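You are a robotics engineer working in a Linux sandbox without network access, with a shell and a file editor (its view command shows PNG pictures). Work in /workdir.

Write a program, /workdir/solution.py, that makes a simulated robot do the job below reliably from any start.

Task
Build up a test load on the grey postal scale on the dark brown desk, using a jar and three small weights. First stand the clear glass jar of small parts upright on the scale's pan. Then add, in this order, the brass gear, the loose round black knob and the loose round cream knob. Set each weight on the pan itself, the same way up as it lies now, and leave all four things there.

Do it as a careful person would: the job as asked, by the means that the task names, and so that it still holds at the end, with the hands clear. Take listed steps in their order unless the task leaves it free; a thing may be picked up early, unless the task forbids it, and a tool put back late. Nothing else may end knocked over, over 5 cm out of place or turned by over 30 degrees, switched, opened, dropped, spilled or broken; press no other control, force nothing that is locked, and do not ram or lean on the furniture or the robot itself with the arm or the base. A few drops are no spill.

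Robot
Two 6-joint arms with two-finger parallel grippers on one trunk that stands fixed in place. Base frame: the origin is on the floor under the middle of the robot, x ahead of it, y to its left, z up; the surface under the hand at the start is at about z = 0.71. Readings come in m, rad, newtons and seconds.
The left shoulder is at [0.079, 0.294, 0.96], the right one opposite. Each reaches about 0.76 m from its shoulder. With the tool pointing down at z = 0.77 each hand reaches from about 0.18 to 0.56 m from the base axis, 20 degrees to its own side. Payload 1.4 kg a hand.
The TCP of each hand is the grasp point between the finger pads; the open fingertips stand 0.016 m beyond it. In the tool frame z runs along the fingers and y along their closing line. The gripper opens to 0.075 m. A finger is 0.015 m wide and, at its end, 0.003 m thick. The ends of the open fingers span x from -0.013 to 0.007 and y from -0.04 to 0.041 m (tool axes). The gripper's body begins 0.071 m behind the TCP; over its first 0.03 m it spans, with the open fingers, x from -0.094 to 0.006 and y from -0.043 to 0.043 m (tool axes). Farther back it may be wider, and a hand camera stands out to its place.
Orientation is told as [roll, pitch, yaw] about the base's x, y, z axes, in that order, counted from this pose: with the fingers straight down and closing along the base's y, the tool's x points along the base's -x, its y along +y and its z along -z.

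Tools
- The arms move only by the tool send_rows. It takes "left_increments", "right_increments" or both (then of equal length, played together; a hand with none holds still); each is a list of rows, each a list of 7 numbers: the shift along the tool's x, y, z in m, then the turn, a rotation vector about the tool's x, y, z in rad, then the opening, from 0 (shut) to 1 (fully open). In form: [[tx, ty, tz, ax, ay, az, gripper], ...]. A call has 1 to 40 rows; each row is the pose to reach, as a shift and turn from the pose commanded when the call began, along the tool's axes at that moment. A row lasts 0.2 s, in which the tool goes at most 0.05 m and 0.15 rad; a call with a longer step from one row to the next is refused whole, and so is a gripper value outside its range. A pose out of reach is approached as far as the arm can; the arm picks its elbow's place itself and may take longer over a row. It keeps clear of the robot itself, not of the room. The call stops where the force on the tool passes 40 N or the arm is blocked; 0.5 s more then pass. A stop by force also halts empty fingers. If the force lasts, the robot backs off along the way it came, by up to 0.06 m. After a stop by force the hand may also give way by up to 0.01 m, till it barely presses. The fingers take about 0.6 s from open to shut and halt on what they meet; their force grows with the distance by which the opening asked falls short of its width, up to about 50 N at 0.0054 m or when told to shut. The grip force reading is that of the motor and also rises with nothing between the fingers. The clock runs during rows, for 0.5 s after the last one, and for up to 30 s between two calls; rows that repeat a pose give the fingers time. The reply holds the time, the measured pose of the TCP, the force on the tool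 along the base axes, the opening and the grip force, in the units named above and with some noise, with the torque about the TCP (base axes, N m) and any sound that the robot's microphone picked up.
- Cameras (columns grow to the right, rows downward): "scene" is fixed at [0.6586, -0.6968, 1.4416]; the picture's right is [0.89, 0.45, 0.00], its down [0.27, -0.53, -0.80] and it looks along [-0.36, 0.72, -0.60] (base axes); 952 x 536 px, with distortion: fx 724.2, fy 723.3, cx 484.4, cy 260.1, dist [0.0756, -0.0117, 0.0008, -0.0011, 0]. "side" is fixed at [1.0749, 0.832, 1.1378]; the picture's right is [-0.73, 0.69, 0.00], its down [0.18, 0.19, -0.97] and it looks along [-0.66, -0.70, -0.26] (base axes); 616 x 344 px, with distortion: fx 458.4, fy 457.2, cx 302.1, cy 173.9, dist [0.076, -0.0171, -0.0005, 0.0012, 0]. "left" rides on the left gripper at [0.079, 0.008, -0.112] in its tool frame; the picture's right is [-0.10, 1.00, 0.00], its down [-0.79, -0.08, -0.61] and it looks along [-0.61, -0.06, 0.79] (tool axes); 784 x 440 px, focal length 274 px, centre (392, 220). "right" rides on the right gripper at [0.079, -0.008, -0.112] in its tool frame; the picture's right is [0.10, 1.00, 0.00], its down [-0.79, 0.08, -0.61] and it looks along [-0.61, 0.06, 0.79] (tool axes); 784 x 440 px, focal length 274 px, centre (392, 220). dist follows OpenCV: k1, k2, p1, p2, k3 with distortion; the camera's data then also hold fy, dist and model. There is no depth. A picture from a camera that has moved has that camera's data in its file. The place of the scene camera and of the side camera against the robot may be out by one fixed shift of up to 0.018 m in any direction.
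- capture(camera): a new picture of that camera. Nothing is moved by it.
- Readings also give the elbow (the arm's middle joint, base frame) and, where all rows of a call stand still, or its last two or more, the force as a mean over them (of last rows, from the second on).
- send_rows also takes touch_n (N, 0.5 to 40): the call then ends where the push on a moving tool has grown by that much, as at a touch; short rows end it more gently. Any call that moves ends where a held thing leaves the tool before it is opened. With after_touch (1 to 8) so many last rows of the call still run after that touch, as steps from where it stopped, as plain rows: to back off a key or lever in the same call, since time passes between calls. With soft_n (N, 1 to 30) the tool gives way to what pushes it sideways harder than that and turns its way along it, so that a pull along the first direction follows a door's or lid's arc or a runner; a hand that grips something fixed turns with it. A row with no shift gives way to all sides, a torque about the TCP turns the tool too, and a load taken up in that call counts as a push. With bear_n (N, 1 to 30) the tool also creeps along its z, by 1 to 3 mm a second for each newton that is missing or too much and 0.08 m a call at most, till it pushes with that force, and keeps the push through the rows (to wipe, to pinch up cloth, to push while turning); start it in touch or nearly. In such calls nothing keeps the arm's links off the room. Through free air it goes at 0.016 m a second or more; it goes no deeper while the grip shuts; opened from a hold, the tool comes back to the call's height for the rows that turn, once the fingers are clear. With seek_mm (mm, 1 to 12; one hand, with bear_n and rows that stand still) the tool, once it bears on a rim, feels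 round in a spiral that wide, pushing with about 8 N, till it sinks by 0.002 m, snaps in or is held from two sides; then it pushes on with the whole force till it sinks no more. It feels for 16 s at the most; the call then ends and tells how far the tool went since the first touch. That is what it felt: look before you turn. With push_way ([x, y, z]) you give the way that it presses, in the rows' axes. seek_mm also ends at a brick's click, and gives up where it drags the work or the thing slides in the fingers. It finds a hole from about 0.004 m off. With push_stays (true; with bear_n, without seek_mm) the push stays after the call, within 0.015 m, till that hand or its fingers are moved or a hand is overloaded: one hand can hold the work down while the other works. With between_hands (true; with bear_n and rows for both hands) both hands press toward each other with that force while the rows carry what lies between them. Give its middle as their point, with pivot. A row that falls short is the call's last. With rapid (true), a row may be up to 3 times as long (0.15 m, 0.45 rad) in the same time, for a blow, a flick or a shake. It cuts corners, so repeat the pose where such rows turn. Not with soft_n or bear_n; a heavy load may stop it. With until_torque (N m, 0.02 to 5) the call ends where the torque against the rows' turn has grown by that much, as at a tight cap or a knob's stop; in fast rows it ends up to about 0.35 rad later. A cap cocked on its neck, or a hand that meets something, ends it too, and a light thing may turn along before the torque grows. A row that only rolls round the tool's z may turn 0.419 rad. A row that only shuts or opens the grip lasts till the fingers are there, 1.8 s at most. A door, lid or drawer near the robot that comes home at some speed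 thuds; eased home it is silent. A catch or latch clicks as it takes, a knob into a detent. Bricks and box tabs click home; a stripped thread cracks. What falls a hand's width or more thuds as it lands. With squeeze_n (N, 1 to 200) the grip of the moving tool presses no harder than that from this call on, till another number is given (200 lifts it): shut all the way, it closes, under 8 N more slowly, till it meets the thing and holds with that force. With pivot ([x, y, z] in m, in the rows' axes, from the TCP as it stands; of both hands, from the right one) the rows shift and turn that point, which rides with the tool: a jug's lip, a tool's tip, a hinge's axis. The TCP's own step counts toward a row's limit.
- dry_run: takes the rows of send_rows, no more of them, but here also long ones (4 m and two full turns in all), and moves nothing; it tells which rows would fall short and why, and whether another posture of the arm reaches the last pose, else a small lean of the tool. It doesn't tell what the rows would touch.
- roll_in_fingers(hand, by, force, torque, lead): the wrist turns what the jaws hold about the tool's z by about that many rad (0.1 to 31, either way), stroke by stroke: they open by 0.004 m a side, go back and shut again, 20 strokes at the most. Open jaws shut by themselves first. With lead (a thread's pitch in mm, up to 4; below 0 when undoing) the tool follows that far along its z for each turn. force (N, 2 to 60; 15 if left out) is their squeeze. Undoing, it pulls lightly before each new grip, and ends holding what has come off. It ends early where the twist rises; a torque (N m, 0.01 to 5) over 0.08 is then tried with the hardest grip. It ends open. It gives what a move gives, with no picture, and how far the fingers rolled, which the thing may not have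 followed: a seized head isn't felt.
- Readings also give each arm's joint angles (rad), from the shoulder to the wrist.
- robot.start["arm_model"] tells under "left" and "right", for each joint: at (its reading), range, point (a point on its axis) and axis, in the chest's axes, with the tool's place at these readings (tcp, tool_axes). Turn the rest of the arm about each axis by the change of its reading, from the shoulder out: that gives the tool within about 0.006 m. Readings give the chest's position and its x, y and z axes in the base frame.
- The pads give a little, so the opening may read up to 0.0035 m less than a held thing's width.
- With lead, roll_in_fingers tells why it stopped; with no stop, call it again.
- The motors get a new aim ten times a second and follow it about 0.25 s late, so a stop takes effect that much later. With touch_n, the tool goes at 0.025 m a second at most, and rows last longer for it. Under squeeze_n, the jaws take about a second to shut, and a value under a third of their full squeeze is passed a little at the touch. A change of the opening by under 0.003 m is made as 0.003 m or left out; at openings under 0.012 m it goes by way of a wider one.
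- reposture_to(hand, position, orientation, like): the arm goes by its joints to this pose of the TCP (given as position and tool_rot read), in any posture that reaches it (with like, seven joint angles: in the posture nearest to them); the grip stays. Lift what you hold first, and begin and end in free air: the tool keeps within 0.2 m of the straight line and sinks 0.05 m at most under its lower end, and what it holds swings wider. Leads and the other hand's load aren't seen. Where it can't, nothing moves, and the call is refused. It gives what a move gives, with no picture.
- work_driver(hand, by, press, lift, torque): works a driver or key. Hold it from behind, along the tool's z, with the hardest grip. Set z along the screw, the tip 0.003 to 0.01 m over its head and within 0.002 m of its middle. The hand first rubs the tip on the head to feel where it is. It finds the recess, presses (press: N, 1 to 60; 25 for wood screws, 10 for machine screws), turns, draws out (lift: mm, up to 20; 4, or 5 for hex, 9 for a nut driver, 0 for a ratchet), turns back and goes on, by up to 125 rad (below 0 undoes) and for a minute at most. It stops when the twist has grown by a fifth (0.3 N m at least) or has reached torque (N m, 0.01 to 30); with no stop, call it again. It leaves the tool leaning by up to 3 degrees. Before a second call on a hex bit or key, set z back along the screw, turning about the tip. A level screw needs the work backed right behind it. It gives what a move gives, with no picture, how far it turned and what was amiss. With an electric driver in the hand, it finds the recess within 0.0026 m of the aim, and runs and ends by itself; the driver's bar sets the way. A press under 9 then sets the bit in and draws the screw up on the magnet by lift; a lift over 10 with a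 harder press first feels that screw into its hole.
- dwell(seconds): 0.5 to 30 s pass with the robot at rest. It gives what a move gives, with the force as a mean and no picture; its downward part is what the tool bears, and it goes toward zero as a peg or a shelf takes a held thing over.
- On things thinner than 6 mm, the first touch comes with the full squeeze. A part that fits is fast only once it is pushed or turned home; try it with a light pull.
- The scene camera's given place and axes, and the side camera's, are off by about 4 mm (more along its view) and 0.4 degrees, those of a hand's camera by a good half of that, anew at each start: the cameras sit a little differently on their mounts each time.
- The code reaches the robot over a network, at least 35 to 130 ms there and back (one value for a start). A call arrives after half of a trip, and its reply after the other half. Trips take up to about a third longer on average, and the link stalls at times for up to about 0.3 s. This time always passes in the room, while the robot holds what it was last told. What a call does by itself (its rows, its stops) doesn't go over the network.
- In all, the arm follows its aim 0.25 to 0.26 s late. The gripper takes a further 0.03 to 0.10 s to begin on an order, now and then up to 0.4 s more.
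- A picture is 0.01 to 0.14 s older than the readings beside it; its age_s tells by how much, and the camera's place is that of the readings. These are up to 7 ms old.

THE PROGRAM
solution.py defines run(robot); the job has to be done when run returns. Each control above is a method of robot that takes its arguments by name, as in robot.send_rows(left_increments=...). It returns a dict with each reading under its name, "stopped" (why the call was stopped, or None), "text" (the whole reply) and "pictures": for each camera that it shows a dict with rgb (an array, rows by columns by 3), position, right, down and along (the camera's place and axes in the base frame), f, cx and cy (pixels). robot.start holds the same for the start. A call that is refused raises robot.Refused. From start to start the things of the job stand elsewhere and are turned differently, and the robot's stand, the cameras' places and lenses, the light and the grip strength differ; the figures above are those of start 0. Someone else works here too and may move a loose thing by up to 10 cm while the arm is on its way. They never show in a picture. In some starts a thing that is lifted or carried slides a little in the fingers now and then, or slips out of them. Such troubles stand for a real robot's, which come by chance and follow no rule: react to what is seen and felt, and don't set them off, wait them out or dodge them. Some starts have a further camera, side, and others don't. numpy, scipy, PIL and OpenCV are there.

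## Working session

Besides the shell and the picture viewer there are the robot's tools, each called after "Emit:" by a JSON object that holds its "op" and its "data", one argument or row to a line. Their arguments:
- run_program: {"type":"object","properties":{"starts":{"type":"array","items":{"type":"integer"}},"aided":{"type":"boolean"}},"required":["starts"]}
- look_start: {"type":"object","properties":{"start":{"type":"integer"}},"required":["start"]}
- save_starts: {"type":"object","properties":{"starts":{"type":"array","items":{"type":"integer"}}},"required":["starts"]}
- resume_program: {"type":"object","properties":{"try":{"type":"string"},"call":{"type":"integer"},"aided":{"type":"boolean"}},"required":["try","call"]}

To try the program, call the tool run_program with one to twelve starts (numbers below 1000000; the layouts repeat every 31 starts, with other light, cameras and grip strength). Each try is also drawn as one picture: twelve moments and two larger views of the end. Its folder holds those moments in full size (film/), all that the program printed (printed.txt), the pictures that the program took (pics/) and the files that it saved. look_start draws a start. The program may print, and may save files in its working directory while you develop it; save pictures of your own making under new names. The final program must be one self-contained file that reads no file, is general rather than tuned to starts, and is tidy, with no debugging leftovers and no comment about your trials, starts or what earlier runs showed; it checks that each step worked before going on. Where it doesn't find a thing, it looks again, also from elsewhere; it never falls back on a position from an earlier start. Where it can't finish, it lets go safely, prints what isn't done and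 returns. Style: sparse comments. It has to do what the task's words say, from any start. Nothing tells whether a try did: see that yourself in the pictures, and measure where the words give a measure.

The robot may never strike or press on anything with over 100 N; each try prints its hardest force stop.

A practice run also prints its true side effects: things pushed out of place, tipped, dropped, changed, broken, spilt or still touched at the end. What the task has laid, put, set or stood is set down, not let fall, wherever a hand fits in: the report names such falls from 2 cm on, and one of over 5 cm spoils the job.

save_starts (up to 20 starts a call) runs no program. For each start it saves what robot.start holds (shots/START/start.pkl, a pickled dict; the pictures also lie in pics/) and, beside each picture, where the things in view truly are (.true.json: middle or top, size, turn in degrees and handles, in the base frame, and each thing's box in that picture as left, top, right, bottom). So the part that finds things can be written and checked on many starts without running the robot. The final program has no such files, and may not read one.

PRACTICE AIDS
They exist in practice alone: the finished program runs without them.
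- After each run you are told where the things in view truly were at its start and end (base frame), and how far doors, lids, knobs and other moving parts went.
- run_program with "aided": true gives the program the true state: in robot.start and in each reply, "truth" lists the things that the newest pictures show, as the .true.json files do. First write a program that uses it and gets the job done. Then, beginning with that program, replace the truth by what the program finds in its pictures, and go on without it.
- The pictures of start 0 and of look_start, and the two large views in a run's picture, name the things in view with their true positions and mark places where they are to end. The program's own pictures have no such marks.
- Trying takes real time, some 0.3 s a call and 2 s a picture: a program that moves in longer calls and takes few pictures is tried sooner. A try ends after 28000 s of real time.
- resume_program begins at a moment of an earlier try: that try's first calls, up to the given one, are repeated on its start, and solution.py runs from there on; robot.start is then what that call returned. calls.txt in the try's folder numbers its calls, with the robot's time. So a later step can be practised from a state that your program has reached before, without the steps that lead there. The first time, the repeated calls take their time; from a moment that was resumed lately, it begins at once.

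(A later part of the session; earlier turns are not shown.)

Emit:
{"op": "run_program", "data": {
  "starts": [0,1,2,3,4,5,6,7,8,9],
  "aided": true
}}

```text
start 0: the program ran to its end; ended at 56 s after 52 calls; force stops 0; side effects: none; picture: runs/004_start0/film.png
truly, at the start (base frame, m): parts jar middle [0.522, -0.062, 0.76], turned 162.0 degrees; postal scale pan top [0.53, 0.122, 0.751], turned 0.0 degrees; brass gear middle [0.379, 0.118, 0.719], turned 26.0 degrees; spare knob middle [0.346, 0.195, 0.721], turned 71.0 degrees; spare knob middle [0.329, -0.087, 0.721], turned -105.0 degrees; postal scale middle [0.53, 0.1, 0.73], turned 0.0 degrees; desk left writing slide middle [0.534, 0.05, 0.661], slid to 0.0 (shut 0.0, open 0.3); wire spool middle [0.55, -0.223, 0.735], turned 0.0 degrees; bottle of cement middle [0.76, 0.09, 0.912], turned -90.0 degrees
truly, at the end (base frame, m): parts jar middle [0.522, -0.062, 0.76], turned 162.0 degrees; postal scale pan top [0.53, 0.122, 0.751], turned 0.0 degrees; brass gear middle [0.379, 0.118, 0.719], turned 26.0 degrees; spare knob middle [0.346, 0.195, 0.721], turned 71.0 degrees; spare knob middle [0.329, -0.087, 0.721], turned -105.0 degrees; wire spool middle [0.55, -0.223, 0.735], turned 0.0 degrees; gooseneck lamp power switch middle [0.314, 0.724, 0.961], turned to -0.0 degrees (shut 0.0, open 18.0); postal scale middle [0.53, 0.1, 0.73], turned 0.0 degrees; book middle [0.05, 0.5, 0.671], turned 3.0 degrees
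truly, parts that move: desk left writing slide slides from 0 (shut) to 300 (open) mm: 0 at the start, 0 to 0 on the way, 0 at the end; desk left top drawer slides from 0 (shut) to 380 (open) mm: 0 at the start, 0 to 0 on the way, 0 at the end; gooseneck lamp power switch turns from 0 (shut) to 18 (open) degrees: -0 at the start, -0 to -0 on the way, -0 at the end

start 1: the program ran to its end; ended at 49 s after 52 calls; force stops 0; side effects: none; picture: runs/004_start1/film.png
truly, at the start (base frame, m): parts jar middle [0.34, -0.269, 0.76], turned 93.0 degrees; postal scale pan top [0.462, -0.015, 0.751], turned 0.0 degrees; brass gear middle [0.434, 0.133, 0.719], turned 89.0 degrees; spare knob middle [0.304, -0.025, 0.721], turned -8.0 degrees; spare knob middle [0.328, -0.133, 0.721], turned 119.0 degrees; postal scale middle [0.462, -0.037, 0.73], turned 0.0 degrees; wire spool middle [0.482, -0.36, 0.735], turned 0.0 degrees; bottle of varnish middle [0.76, -0.19, 0.917], turned -90.0 degrees; oil pen middle [0.765, -0.14, 0.942], turned -90.0 degrees; tin of flux middle [0.76, -0.075, 0.9], turned -90.0 degrees
truly, at the end (base frame, m): parts jar middle [0.336, -0.331, 0.76], turned 103.0 degrees; postal scale pan top [0.462, -0.015, 0.751], turned 0.0 degrees; brass gear middle [0.434, 0.133, 0.719], turned 89.0 degrees; spare knob middle [0.304, -0.025, 0.721], turned -8.0 degrees; spare knob middle [0.328, -0.133, 0.721], turned 119.0 degrees; wire spool middle [0.482, -0.36, 0.735], turned 0.0 degrees; postal scale middle [0.462, -0.037, 0.73], turned 0.0 degrees
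truly, parts that move: desk left writing slide slides from 0 (shut) to 300 (open) mm: 0 at the start, 0 to 0 on the way, 0 at the end; desk left top drawer slides from 0 (shut) to 380 (open) mm: 0 at the start, 0 to 0 on the way, 0 at the end; gooseneck lamp power switch turns from 0 (shut) to 18 (open) degrees: -0 at the start, -0 to -0 on the way, -0 at the end

start 2: the program ran to its end; ended at 50 s after 52 calls; force stops 0; side effects: none; picture: runs/004_start2/film.png
truly, at the start (base frame, m): parts jar middle [0.394, -0.556, 0.76], turned 41.0 degrees; postal scale pan top [0.53, -0.233, 0.751], turned 0.0 degrees; brass gear middle [0.399, -0.011, 0.719], turned -14.0 degrees; spare knob middle [0.375, -0.121, 0.721], turned 23.0 degrees; spare knob middle [0.376, -0.459, 0.721], turned -137.0 degrees; wire spool middle [0.55, -0.578, 0.735], turned 0.0 degrees; postal scale middle [0.53, -0.255, 0.73], turned 0.0 degrees; desk left writing slide middle [0.534, -0.05, 0.661], slid to 0.0 (shut 0.0, open 0.3); felt pen middle [0.77, -0.41, 0.966], turned 180.0 degrees; desk left top drawer middle [0.504, -0.05, 0.557], slid to 0.0 (shut 0.0, open 0.38)
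truly, at the end (base frame, m): parts jar middle [0.394, -0.556, 0.76], turned 41.0 degrees; postal scale pan top [0.53, -0.233, 0.751], turned 0.0 degrees; brass gear middle [0.399, -0.011, 0.719], turned -14.0 degrees; spare knob middle [0.375, -0.121, 0.721], turned 23.0 degrees; spare knob middle [0.376, -0.459, 0.721], turned -137.0 degrees; gooseneck lamp power switch middle [0.314, 0.624, 0.961], turned to -0.0 degrees (shut 0.0, open 18.0); postal scale middle [0.53, -0.255, 0.73], turned 0.0 degrees; gooseneck lamp middle [0.253, 0.67, 1.122], turned 0.0 degrees; book middle [0.05, 0.4, 0.671], turned 3.0 degrees; book middle [0.05, 0.4, 0.647], turned 0.0 degrees; desk microphone middle [0.05, 0.67, 1.086], turned 30.0 degrees; stiff coiled cable middle [0.26, 0.7, 0.825], turned 140.0 degrees; desk speaker middle [0.19, 0.73, 1.03], turned -20.0 degrees; stiff coiled cable middle [0.26, 0.7, 0.803], turned 70.0 degrees
truly, parts that move: desk left writing slide slides from 0 (shut) to 300 (open) mm: 0 at the start, 0 to 0 on the way, 0 at the end; desk left top drawer slides from 0 (shut) to 380 (open) mm: 0 at the start, 0 to 0 on the way, 0 at the end; gooseneck lamp power switch turns from 0 (shut) to 18 (open) degrees: -0 at the start, -0 to -0 on the way, -0 at the end; desk lamp power switch turns from 0 (shut) to 18 (open) degrees: -0 at the start, -0 to -0 on the way, -0 at the end

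start 3: the program ran to its end; ended at 52 s after 52 calls; force stops 0; side effects: none; picture: runs/004_start3/film.png
truly, at the start (base frame, m): parts jar middle [0.465, -0.212, 0.76], turned -178.0 degrees; postal scale pan top [0.48, -0.018, 0.751], turned 0.0 degrees; brass gear middle [0.43, 0.131, 0.719], turned -72.0 degrees; spare knob middle [0.295, 0.076, 0.721], turned -99.0 degrees; spare knob middle [0.335, -0.003, 0.721], turned 126.0 degrees; postal scale middle [0.48, -0.04, 0.73], turned 0.0 degrees; bottle of cement middle [0.71, -0.01, 0.912], turned -90.0 degrees; wire spool middle [0.5, -0.363, 0.735], turned 0.0 degrees; bottle of ink middle [0.715, -0.055, 0.935], turned -90.0 degrees; desk left top drawer middle [0.454, -0.05, 0.557], slid to 0.0 (shut 0.0, open 0.38); tin of flux middle [0.71, -0.125, 0.9], turned -90.0 degrees
truly, at the end (base frame, m): parts jar middle [0.465, -0.212, 0.76], turned -178.0 degrees; postal scale pan top [0.48, -0.018, 0.751], turned 0.0 degrees; brass gear middle [0.43, 0.131, 0.719], turned -72.0 degrees; spare knob middle [0.295, 0.076, 0.721], turned -99.0 degrees; spare knob middle [0.335, -0.003, 0.721], turned 126.0 degrees; gooseneck lamp power switch middle [0.264, 0.624, 0.961], turned to -0.0 degrees (shut 0.0, open 18.0); wire spool middle [0.5, -0.363, 0.735], turned 0.0 degrees; gooseneck lamp middle [0.203, 0.67, 1.122], turned 0.0 degrees; book middle [0.0, 0.4, 0.671], turned 3.0 degrees; postal scale middle [0.48, -0.04, 0.73], turned 0.0 degrees; stiff coiled cable middle [0.21, 0.7, 0.825], turned 140.0 degrees; desk speaker middle [0.14, 0.73, 1.03], turned -20.0 degrees
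truly, parts that move: desk left top drawer slides from 0 (shut) to 380 (open) mm: 0 at the start, 0 to 0 on the way, 0 at the end; desk speaker volume knob turns from 0 (shut) to 180 (open) degrees: 0 at the start, 0 to 0 on the way, 0 at the end; desk left writing slide slides from 0 (shut) to 300 (open) mm: 0 at the start, 0 to 0 on the way, 0 at the end; gooseneck lamp power switch turns from 0 (shut) to 18 (open) degrees: -0 at the start, -0 to -0 on the way, -0 at the end

start 4: the program ran to its end; ended at 53 s after 52 calls; force stops 0; side effects: none; picture: runs/004_start4/film.png
truly, at the start (base frame, m): parts jar middle [0.547, -0.184, 0.76], turned 130.0 degrees; postal scale pan top [0.53, 0.009, 0.751], turned 0.0 degrees; brass gear middle [0.305, 0.119, 0.719], turned 173.0 degrees; spare knob middle [0.375, 0.062, 0.721], turned -116.0 degrees; spare knob middle [0.343, -0.178, 0.721], turned -177.0 degrees; postal scale middle [0.53, -0.013, 0.73], turned 0.0 degrees; wire spool middle [0.55, -0.336, 0.735], turned 0.0 degrees; desk left writing slide middle [0.534, -0.05, 0.661], slid to 0.0 (shut 0.0, open 0.3); bottle of cement middle [0.76, -0.01, 0.912], turned -90.0 degrees
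truly, at the end (base frame, m): parts jar middle [0.519, -0.229, 0.76], turned 127.0 degrees; postal scale pan top [0.53, 0.009, 0.751], turned 0.0 degrees; brass gear middle [0.305, 0.119, 0.719], turned 173.0 degrees; spare knob middle [0.375, 0.062, 0.721], turned -116.0 degrees; spare knob middle [0.343, -0.178, 0.721], turned -177.0 degrees; gooseneck lamp power switch middle [0.314, 0.624, 0.961], turned to -0.0 degrees (shut 0.0, open 18.0); gooseneck lamp middle [0.253, 0.67, 1.122], turned 0.0 degrees; desk speaker volume knob middle [0.17, 0.675, 0.962], turned to 0.0 degrees (shut 0.0, open 180.0); wire spool middle [0.55, -0.336, 0.735], turned 0.0 degrees; book middle [0.05, 0.4, 0.671], turned 3.0 degrees; book middle [0.05, 0.4, 0.647], turned 0.0 degrees; desk microphone middle [0.05, 0.67, 1.086], turned 30.0 degrees; stiff coiled cable middle [0.26, 0.7, 0.825], turned 140.0 degrees; desk speaker middle [0.19, 0.73, 1.03], turned -20.0 degrees; stiff coiled cable middle [0.26, 0.7, 0.803], turned 70.0 degrees
truly, parts that move: desk left writing slide slides from 0 (shut) to 300 (open) mm: 0 at the start, 0 to 0 on the way, 0 at the end; desk left top drawer slides from 0 (shut) to 380 (open) mm: 0 at the start, 0 to 0 on the way, 0 at the end; gooseneck lamp power switch turns from 0 (shut) to 18 (open) degrees: -0 at the start, -0 to -0 on the way, -0 at the end; desk speaker volume knob turns from 0 (shut) to 180 (open) degrees: 0 at the start, 0 to 0 on the way, 0 at the end

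start 5: the program ran to its end; ended at 50 s after 52 calls; force stops 0; side effects: none; picture: runs/004_start5/film.png
truly, at the start (base frame, m): parts jar middle [0.555, -0.381, 0.76], turned -122.0 degrees; postal scale pan top [0.53, -0.122, 0.751], turned 0.0 degrees; brass gear middle [0.298, 0.117, 0.719], turned 94.0 degrees; spare knob middle [0.379, -0.174, 0.721], turned 100.0 degrees; spare knob middle [0.333, -0.281, 0.721], turned -48.0 degrees; postal scale middle [0.53, -0.144, 0.73], turned 0.0 degrees; desk left writing slide middle [0.534, 0.0, 0.661], slid to 0.0 (shut 0.0, open 0.3); wire spool middle [0.55, -0.467, 0.735], turned 0.0 degrees; desk left top drawer middle [0.504, 0.0, 0.557], slid to 0.0 (shut 0.0, open 0.38); seat cloth middle [0.074, -0.639, 0.554], its own corners [[0.23, -0.798, 0.554], [0.231, -0.496, 0.554], [-0.072, -0.487, 0.554], [-0.074, -0.789, 0.554]], 100% lying open
truly, at the end (base frame, m): parts jar middle [0.555, -0.381, 0.76], turned -122.0 degrees; postal scale pan top [0.53, -0.122, 0.751], turned 0.0 degrees; brass gear middle [0.298, 0.117, 0.719], turned 94.0 degrees; spare knob middle [0.379, -0.174, 0.721], turned 100.0 degrees; spare knob middle [0.333, -0.281, 0.721], turned -48.0 degrees; gooseneck lamp power switch middle [0.314, 0.674, 0.961], turned to -0.0 degrees (shut 0.0, open 18.0); postal scale middle [0.53, -0.144, 0.73], turned 0.0 degrees; book middle [0.05, 0.45, 0.671], turned 3.0 degrees; wire spool middle [0.55, -0.467, 0.735], turned 0.0 degrees; book middle [0.05, 0.45, 0.647], turned 0.0 degrees; gooseneck lamp middle [0.253, 0.72, 1.122], turned 0.0 degrees
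truly, parts that move: desk left writing slide slides from 0 (shut) to 300 (open) mm: 0 at the start, 0 to 0 on the way, 0 at the end; desk left top drawer slides from 0 (shut) to 380 (open) mm: 0 at the start, 0 to 0 on the way, 0 at the end; gooseneck lamp power switch turns from 0 (shut) to 18 (open) degrees: -0 at the start, -0 to -0 on the way, -0 at the end; desk lamp power switch turns from 0 (shut) to 18 (open) degrees: -0 at the start, -0 to -0 on the way, -0 at the end

start 6: the program ran to its end; ended at 51 s after 52 calls; force stops 0; side effects: none; picture: runs/004_start6/film.png
truly, at the start (base frame, m): parts jar middle [0.395, -0.287, 0.76], turned -63.0 degrees; postal scale pan top [0.53, -0.031, 0.751], turned 0.0 degrees; brass gear middle [0.528, 0.11, 0.719], turned 82.0 degrees; spare knob middle [0.376, -0.01, 0.721], turned 117.0 degrees; spare knob middle [0.298, -0.194, 0.721], turned -99.0 degrees; postal scale middle [0.53, -0.053, 0.73], turned 0.0 degrees; wire spool middle [0.55, -0.376, 0.735], turned 0.0 degrees; bottle of varnish middle [0.76, -0.24, 0.917], turned -90.0 degrees; oil pen middle [0.765, -0.19, 0.942], turned -90.0 degrees; tin of flux middle [0.76, -0.125, 0.9], turned -90.0 degrees; desk left top drawer middle [0.504, -0.05, 0.557], slid to 0.0 (shut 0.0, open 0.38); bottle of ink middle [0.765, -0.055, 0.935], turned -90.0 degrees
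truly, at the end (base frame, m): parts jar middle [0.395, -0.287, 0.76], turned -63.0 degrees; postal scale pan top [0.53, -0.031, 0.751], turned 0.0 degrees; brass gear middle [0.528, 0.11, 0.719], turned 82.0 degrees; spare knob middle [0.376, -0.01, 0.721], turned 117.0 degrees; spare knob middle [0.298, -0.194, 0.721], turned -99.0 degrees; wire spool middle [0.55, -0.376, 0.735], turned 0.0 degrees
truly, parts that move: desk left top drawer slides from 0 (shut) to 380 (open) mm: 0 at the start, 0 to 0 on the way, 0 at the end; desk left writing slide slides from 0 (shut) to 300 (open) mm: 0 at the start, 0 to 0 on the way, 0 at the end

start 7: the program ran to its end; ended at 48 s after 52 calls; force stops 0; side effects: none; picture: runs/004_start7/film.png
truly, at the start (base frame, m): parts jar middle [0.519, -0.353, 0.76], turned -133.0 degrees; postal scale pan top [0.48, -0.16, 0.751], turned 0.0 degrees; brass gear middle [0.305, -0.077, 0.719], turned -60.0 degrees; spare knob middle [0.32, -0.138, 0.721], turned -3.0 degrees; spare knob middle [0.333, -0.196, 0.721], turned 40.0 degrees; postal scale middle [0.48, -0.182, 0.73], turned 0.0 degrees; desk left writing slide middle [0.484, -0.05, 0.661], slid to 0.0 (shut 0.0, open 0.3); wire spool middle [0.5, -0.505, 0.735], turned 0.0 degrees; desk left top drawer middle [0.454, -0.05, 0.557], slid to 0.0 (shut 0.0, open 0.38); bottle of cement middle [0.71, -0.01, 0.912], turned -90.0 degrees; bottle of ink middle [0.715, -0.055, 0.935], turned -90.0 degrees
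truly, at the end (base frame, m): parts jar middle [0.519, -0.353, 0.76], turned -133.0 degrees; postal scale pan top [0.48, -0.16, 0.751], turned 0.0 degrees; brass gear middle [0.305, -0.077, 0.719], turned -60.0 degrees; spare knob middle [0.32, -0.138, 0.721], turned -3.0 degrees; spare knob middle [0.333, -0.196, 0.721], turned 40.0 degrees; postal scale middle [0.48, -0.182, 0.73], turned 0.0 degrees; wire spool middle [0.5, -0.505, 0.735], turned 0.0 degrees; stiff coiled cable middle [0.21, 0.7, 0.803], turned 70.0 degrees
truly, parts that move: desk left writing slide slides from 0 (shut) to 300 (open) mm: 0 at the start, 0 to 0 on the way, 0 at the end; desk left top drawer slides from 0 (shut) to 380 (open) mm: 0 at the start, 0 to 0 on the way, 0 at the end; gooseneck lamp power switch turns from 0 (shut) to 18 (open) degrees: -0 at the start, -0 to -0 on the way, -0 at the end

start 8: the program ran to its end; ended at 50 s after 52 calls; force stops 0; side effects: none; picture: runs/004_start8/film.png
truly, at the start (base frame, m): parts jar middle [0.421, -0.32, 0.76], turned -29.0 degrees; postal scale pan top [0.582, -0.065, 0.751], turned 0.0 degrees; brass gear middle [0.367, 0.096, 0.719], turned -116.0 degrees; spare knob middle [0.382, 0.029, 0.721], turned 73.0 degrees; spare knob middle [0.44, -0.108, 0.721], turned -118.0 degrees; postal scale middle [0.582, -0.087, 0.73], turned 0.0 degrees; desk left writing slide middle [0.534, -0.05, 0.661], slid to 0.0 (shut 0.0, open 0.3); desk left top drawer middle [0.504, -0.05, 0.557], slid to 0.0 (shut 0.0, open 0.38); bottle of cement middle [0.76, -0.01, 0.912], turned -90.0 degrees
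truly, at the end (base frame, m): parts jar middle [0.421, -0.32, 0.76], turned -29.0 degrees; postal scale pan top [0.582, -0.065, 0.751], turned 0.0 degrees; brass gear middle [0.367, 0.096, 0.719], turned -116.0 degrees; spare knob middle [0.382, 0.029, 0.721], turned 73.0 degrees; spare knob middle [0.44, -0.108, 0.721], turned -118.0 degrees; book middle [0.05, 0.4, 0.671], turned 3.0 degrees; book middle [0.05, 0.4, 0.647], turned 0.0 degrees; stiff coiled cable middle [0.26, 0.7, 0.825], turned 140.0 degrees; wire spool middle [0.602, -0.41, 0.735], turned 0.0 degrees; stiff coiled cable middle [0.26, 0.7, 0.803], turned 70.0 degrees
truly, parts that move: desk left writing slide slides from 0 (shut) to 300 (open) mm: 0 at the start, 0 to 0 on the way, 0 at the end; desk left top drawer slides from 0 (shut) to 380 (open) mm: 0 at the start, 0 to 0 on the way, 0 at the end

start 9: the program ran to its end; ended at 54 s after 52 calls; force stops 0; side effects: none; picture: runs/004_start9/film.png
truly, at the start (base frame, m): parts jar middle [0.348, -0.343, 0.76], turned 128.0 degrees; postal scale pan top [0.53, -0.08, 0.751], turned 0.0 degrees; brass gear middle [0.368, 0.011, 0.719], turned -40.0 degrees; spare knob middle [0.318, -0.062, 0.721], turned -122.0 degrees; spare knob middle [0.396, -0.073, 0.721], turned 165.0 degrees; postal scale middle [0.53, -0.102, 0.73], turned 0.0 degrees; wire spool middle [0.55, -0.425, 0.735], turned 0.0 degrees; bottle of varnish middle [0.76, -0.19, 0.917], turned -90.0 degrees; oil pen middle [0.765, -0.14, 0.942], turned -90.0 degrees; desk left top drawer middle [0.504, 0.0, 0.557], slid to 0.0 (shut 0.0, open 0.38); bottle of cement middle [0.76, 0.04, 0.912], turned -90.0 degrees; felt pen middle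 [0.77, -0.36, 0.966], turned 180.0 degrees; tin of flux middle [0.76, -0.075, 0.9], turned -90.0 degrees; bottle of ink middle [0.765, -0.005, 0.935], turned -90.0 degrees
truly, at the end (base frame, m): parts jar middle [0.348, -0.343, 0.76], turned 128.0 degrees; postal scale pan top [0.53, -0.08, 0.751], turned 0.0 degrees; brass gear middle [0.368, 0.011, 0.719], turned -40.0 degrees; spare knob middle [0.318, -0.062, 0.721], turned -122.0 degrees; spare knob middle [0.396, -0.073, 0.721], turned 165.0 degrees; gooseneck lamp power switch middle [0.314, 0.674, 0.961], turned to -0.0 degrees (shut 0.0, open 18.0); wire spool middle [0.55, -0.425, 0.735], turned 0.0 degrees; book middle [0.05, 0.45, 0.671], turned 3.0 degrees; postal scale middle [0.53, -0.102, 0.73], turned 0.0 degrees; gooseneck lamp middle [0.253, 0.72, 1.122], turned 0.0 degrees; book middle [0.05, 0.45, 0.647], turned 0.0 degrees
truly, parts that move: desk left top drawer slides from 0 (shut) to 380 (open) mm: 0 at the start, 0 to 0 on the way, 0 at the end; desk left writing slide slides from 0 (shut) to 300 (open) mm: 0 at the start, 0 to 0 on the way, 0 at the end; gooseneck lamp power switch turns from 0 (shut) to 18 (open) degrees: -0 at the start, -0 to -0 on the way, -0 at the end
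```

```bash
cd /workdir; cp solution.py gather1.py; cat > data.py <<'E'
import pickle,glob,cv2,numpy as np
def load(run):
    meta=pickle.load(open(f'{run}/meta.pkl','rb'))
    fs=[f for f in sorted(glob.glob(f'{run}/pics/*.png'),key=lambda f:int(f.split('/')[-1].split('_')[0])) if '/000_' not in f]
    assert len(fs)==len(meta),(len(fs),len(meta))
    for m,f in zip(meta,fs):
        m['file']=f;m['pic']['rgb']=np.ascontiguousarray(cv2.imread(f)[:,:,::-1])
        if m.get('truth'):
            T={}
            for t in m['truth']:
                n={'parts jar':'jar','postal scale pan':'scale','brass gear':'gear','wire spool':'spool','spare knob':'cream' if 'black' in T else 'black'}.get(t['name'])
                if n: T[n]=np.r_[t.get('centre',t.get('top'))[:2],t['foot_top_z'][0] if 'foot_top_z' in t else 0.71]
            m['T']=T
    return meta
E
python3 - <<'E'
import sys;sys.path.insert(0,'/workdir')
from data import *
ims=[]
for s,idx in((1,[0,1,5,8]),(2,[3,6,8,14]),(4,[2,4,9,18]),(6,[1,7,11,17]),(7,[0,5,12,15]),(9,[3,6,8,18])):
    M=load(f'runs/004_start{s}')
    ims.append(np.hstack([cv2.resize(M[i]['pic']['rgb'][:,:,::-1],(490,275),interpolation=cv2.INTER_AREA) for i in idx]))
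cv2.imwrite('v/a.jpg',np.vstack(ims))
E
```

```text
(no output)
```

View /workdir/v/a.jpg

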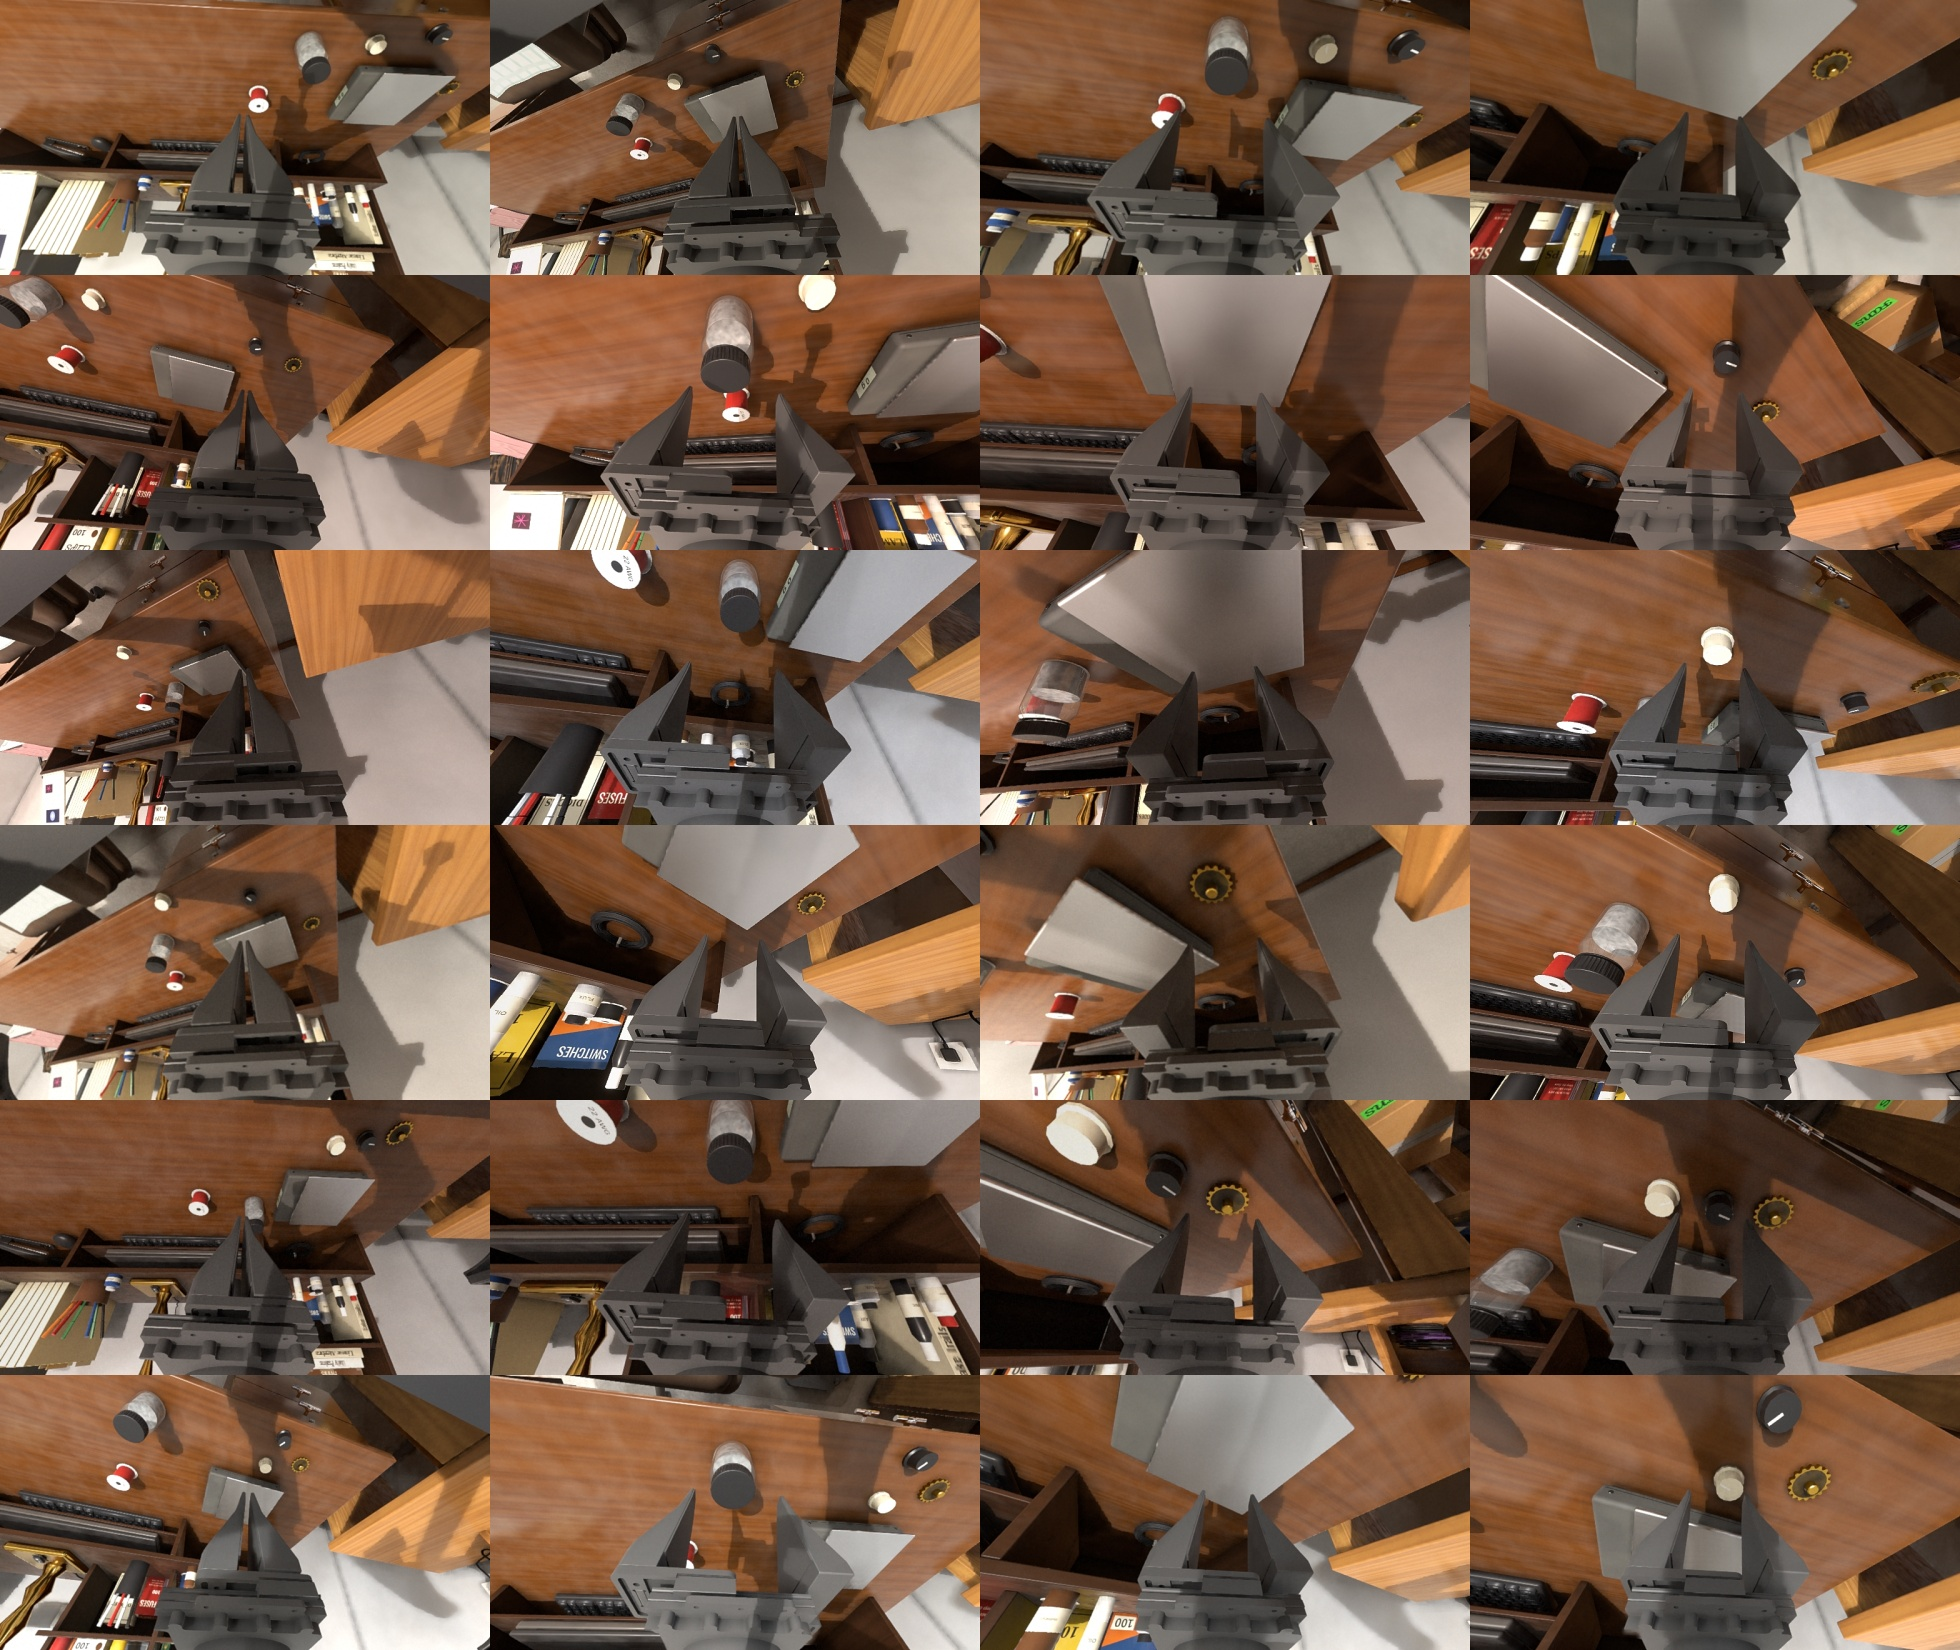

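```bash
cd /workdir; cat > feat.py <<'E'
from data import *
def feats(rgb):
    im=cv2.GaussianBlur(rgb.astype(np.float32),(0,0),0.7)
    g=im[365:435,300:480].reshape(-1,3).mean(0)
    im=im*(g.mean()/g)
    L=np.log(im+4)
    return L[...,0]-L[...,1],L[...,1]-L[...,2],np.log(im.mean(2)+4)-np.log(g.mean()+4),g
ims=[]
for s,i in((1,1),(4,2),(4,9),(7,15),(9,3),(6,17)):
    m=load(f'runs/004_start{s}')[i]
    a,b,l,g=feats(m['pic']['rgb']);print(g.round())
    cm=lambda x,lo,hi:cv2.applyColorMap(np.clip((x-lo)/(hi-lo)*255,0,255).astype(np.uint8),cv2.COLORMAP_JET)
    ims.append(np.hstack([x[:260,70:720] for x in(m['pic']['rgb'][:,:,::-1],cm(a,-.1,.7),cm(b-a,-.4,.8))]))
cv2.imwrite('v/a.jpg',np.vstack(ims))
E
python3 feat.py
```

```text
[75. 70. 64.]
[59. 51. 47.]
[58. 51. 47.]
[51. 47. 44.]
[69. 67. 65.]
[87. 82. 79.]
```

View /workdir/v/a.jpg

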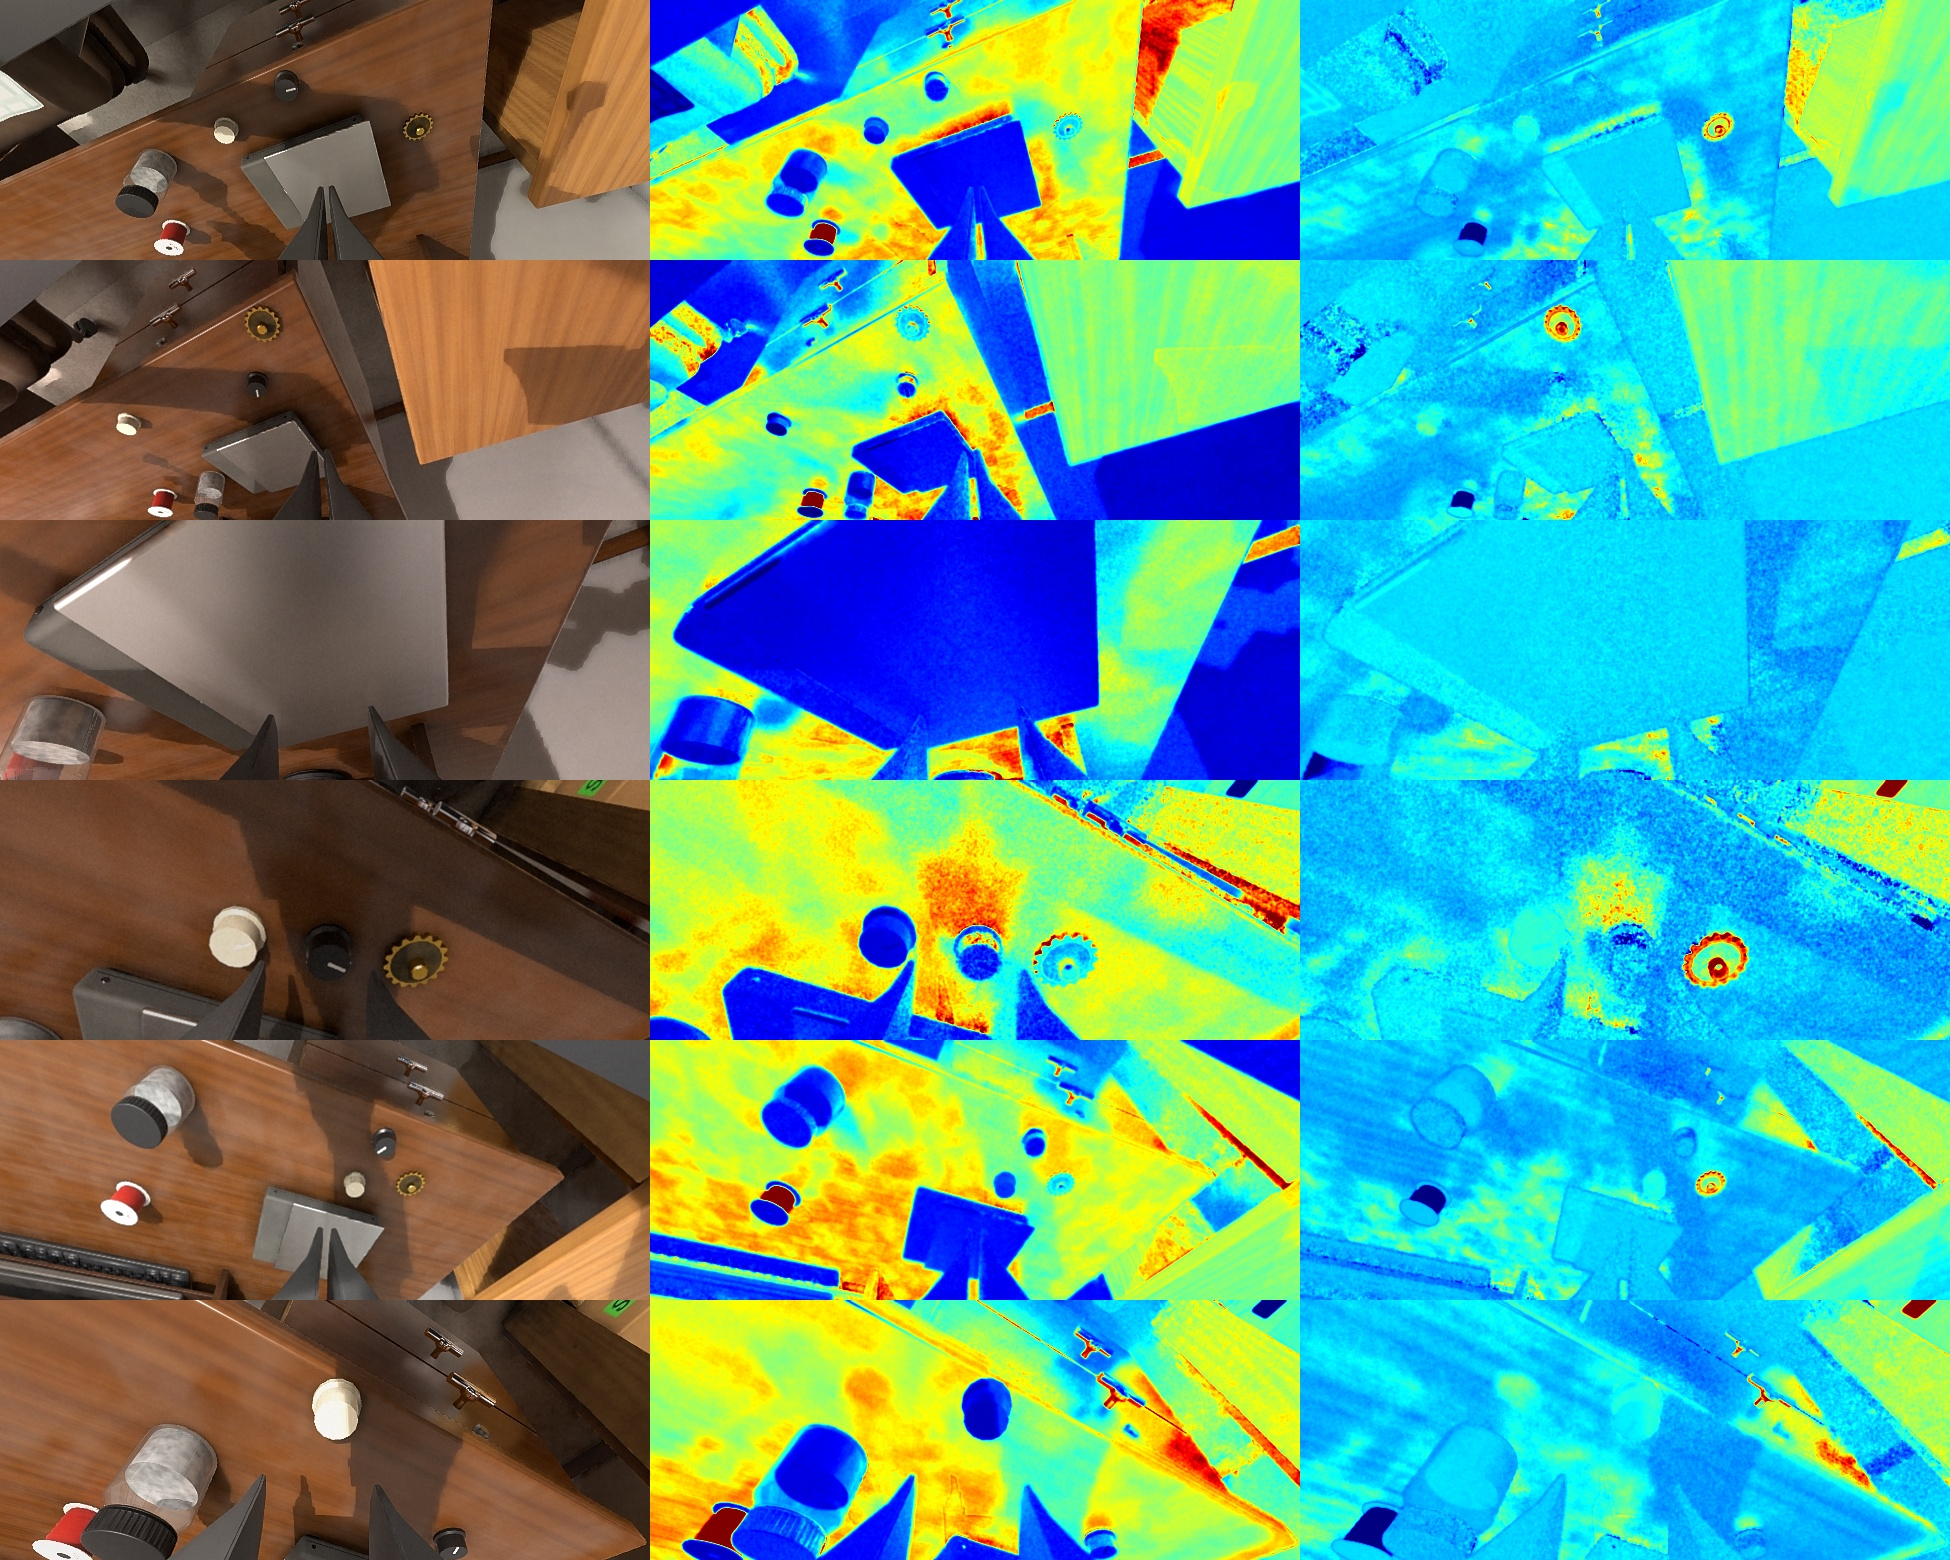

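```bash
cd /workdir; cat > fing.py <<'E'
import pickle,numpy as np,cv2
from scipy.spatial.transform import Rotation as Rot
np.set_printoptions(precision=4,suppress=True)
DOWN=np.diag([-1.,1,-1])
out=[]
for cam in('left','right'):
    ims=[];sh=[]
    for s in range(20):
        d=pickle.load(open(f'shots/{s}/start.pkl','rb'));p=d['pictures'][cam]
        im=cv2.GaussianBlur(p['rgb'].astype(np.float32),(0,0),0.7);g=im[365:435,300:480].reshape(-1,3).mean(0);im*=g.mean()/g
        a=np.log(im[...,0]+4)-np.log(im[...,1]+4);ims.append(np.clip((a-0.2)/0.12,0,1))
    m=np.mean(ims,0);m=m/np.maximum(cv2.dilate(cv2.blur(m,(5,5)),np.ones((25,25))),.05)
    R=Rot.from_euler('xyz',d[cam+'_tool_rot']).as_matrix()@DOWN
    C=R.T@np.array([p['right'],p['down'],p['along']]).T;t=R.T@(p['position']-d[cam+'_position']);print(cam,t,C.T)
    def pr(P):
        q=(np.array(P)-t)@C;return q[...,:2]/q[...,2:]*p['f']+[p['cx'],p['cy']]
    vis=cv2.resize((np.clip(m,0,1)[150:350,150:640]*200).astype(np.uint8),None,fx=3,fy=3);vis=cv2.cvtColor(vis,cv2.COLOR_GRAY2BGR)
    SEC=[(0.016,-0.004,0.0,0.002),(0.0,-0.02,0.0,0.006),(-0.02,-0.04,0.001,0.012),(-0.04,-0.06,0.003,0.023),(-0.055,-0.094,0.004,0.04),(-0.071,-0.094,0.004,0.04)]
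    for sg in(-1,1):
        for z,x,i,o in SEC:
            U=pr([[0.007,sg*(0.0375+i),z],[0.007,sg*(0.0375+o),z],[x,sg*(0.0375+o),z],[x,sg*(0.0375+i),z]])
            cv2.polylines(vis,[((U-[150,150])*3).round().astype(np.int32)],True,(0,0,255),1)
    out.append(vis)
cv2.imwrite('v/a.jpg',np.vstack(out))
E
python3 fing.py
```

```text
left [ 0.08    0.0077 -0.1098] [[-0.098   0.9952 -0.0003]
 [-0.7871 -0.0778 -0.612 ]
 [-0.6091 -0.0597  0.7909]]
right [ 0.0797 -0.0079 -0.1113] [[ 0.0975  0.9952  0.0004]
 [-0.7873  0.0774 -0.6117]
 [-0.6088  0.0593  0.7911]]
```

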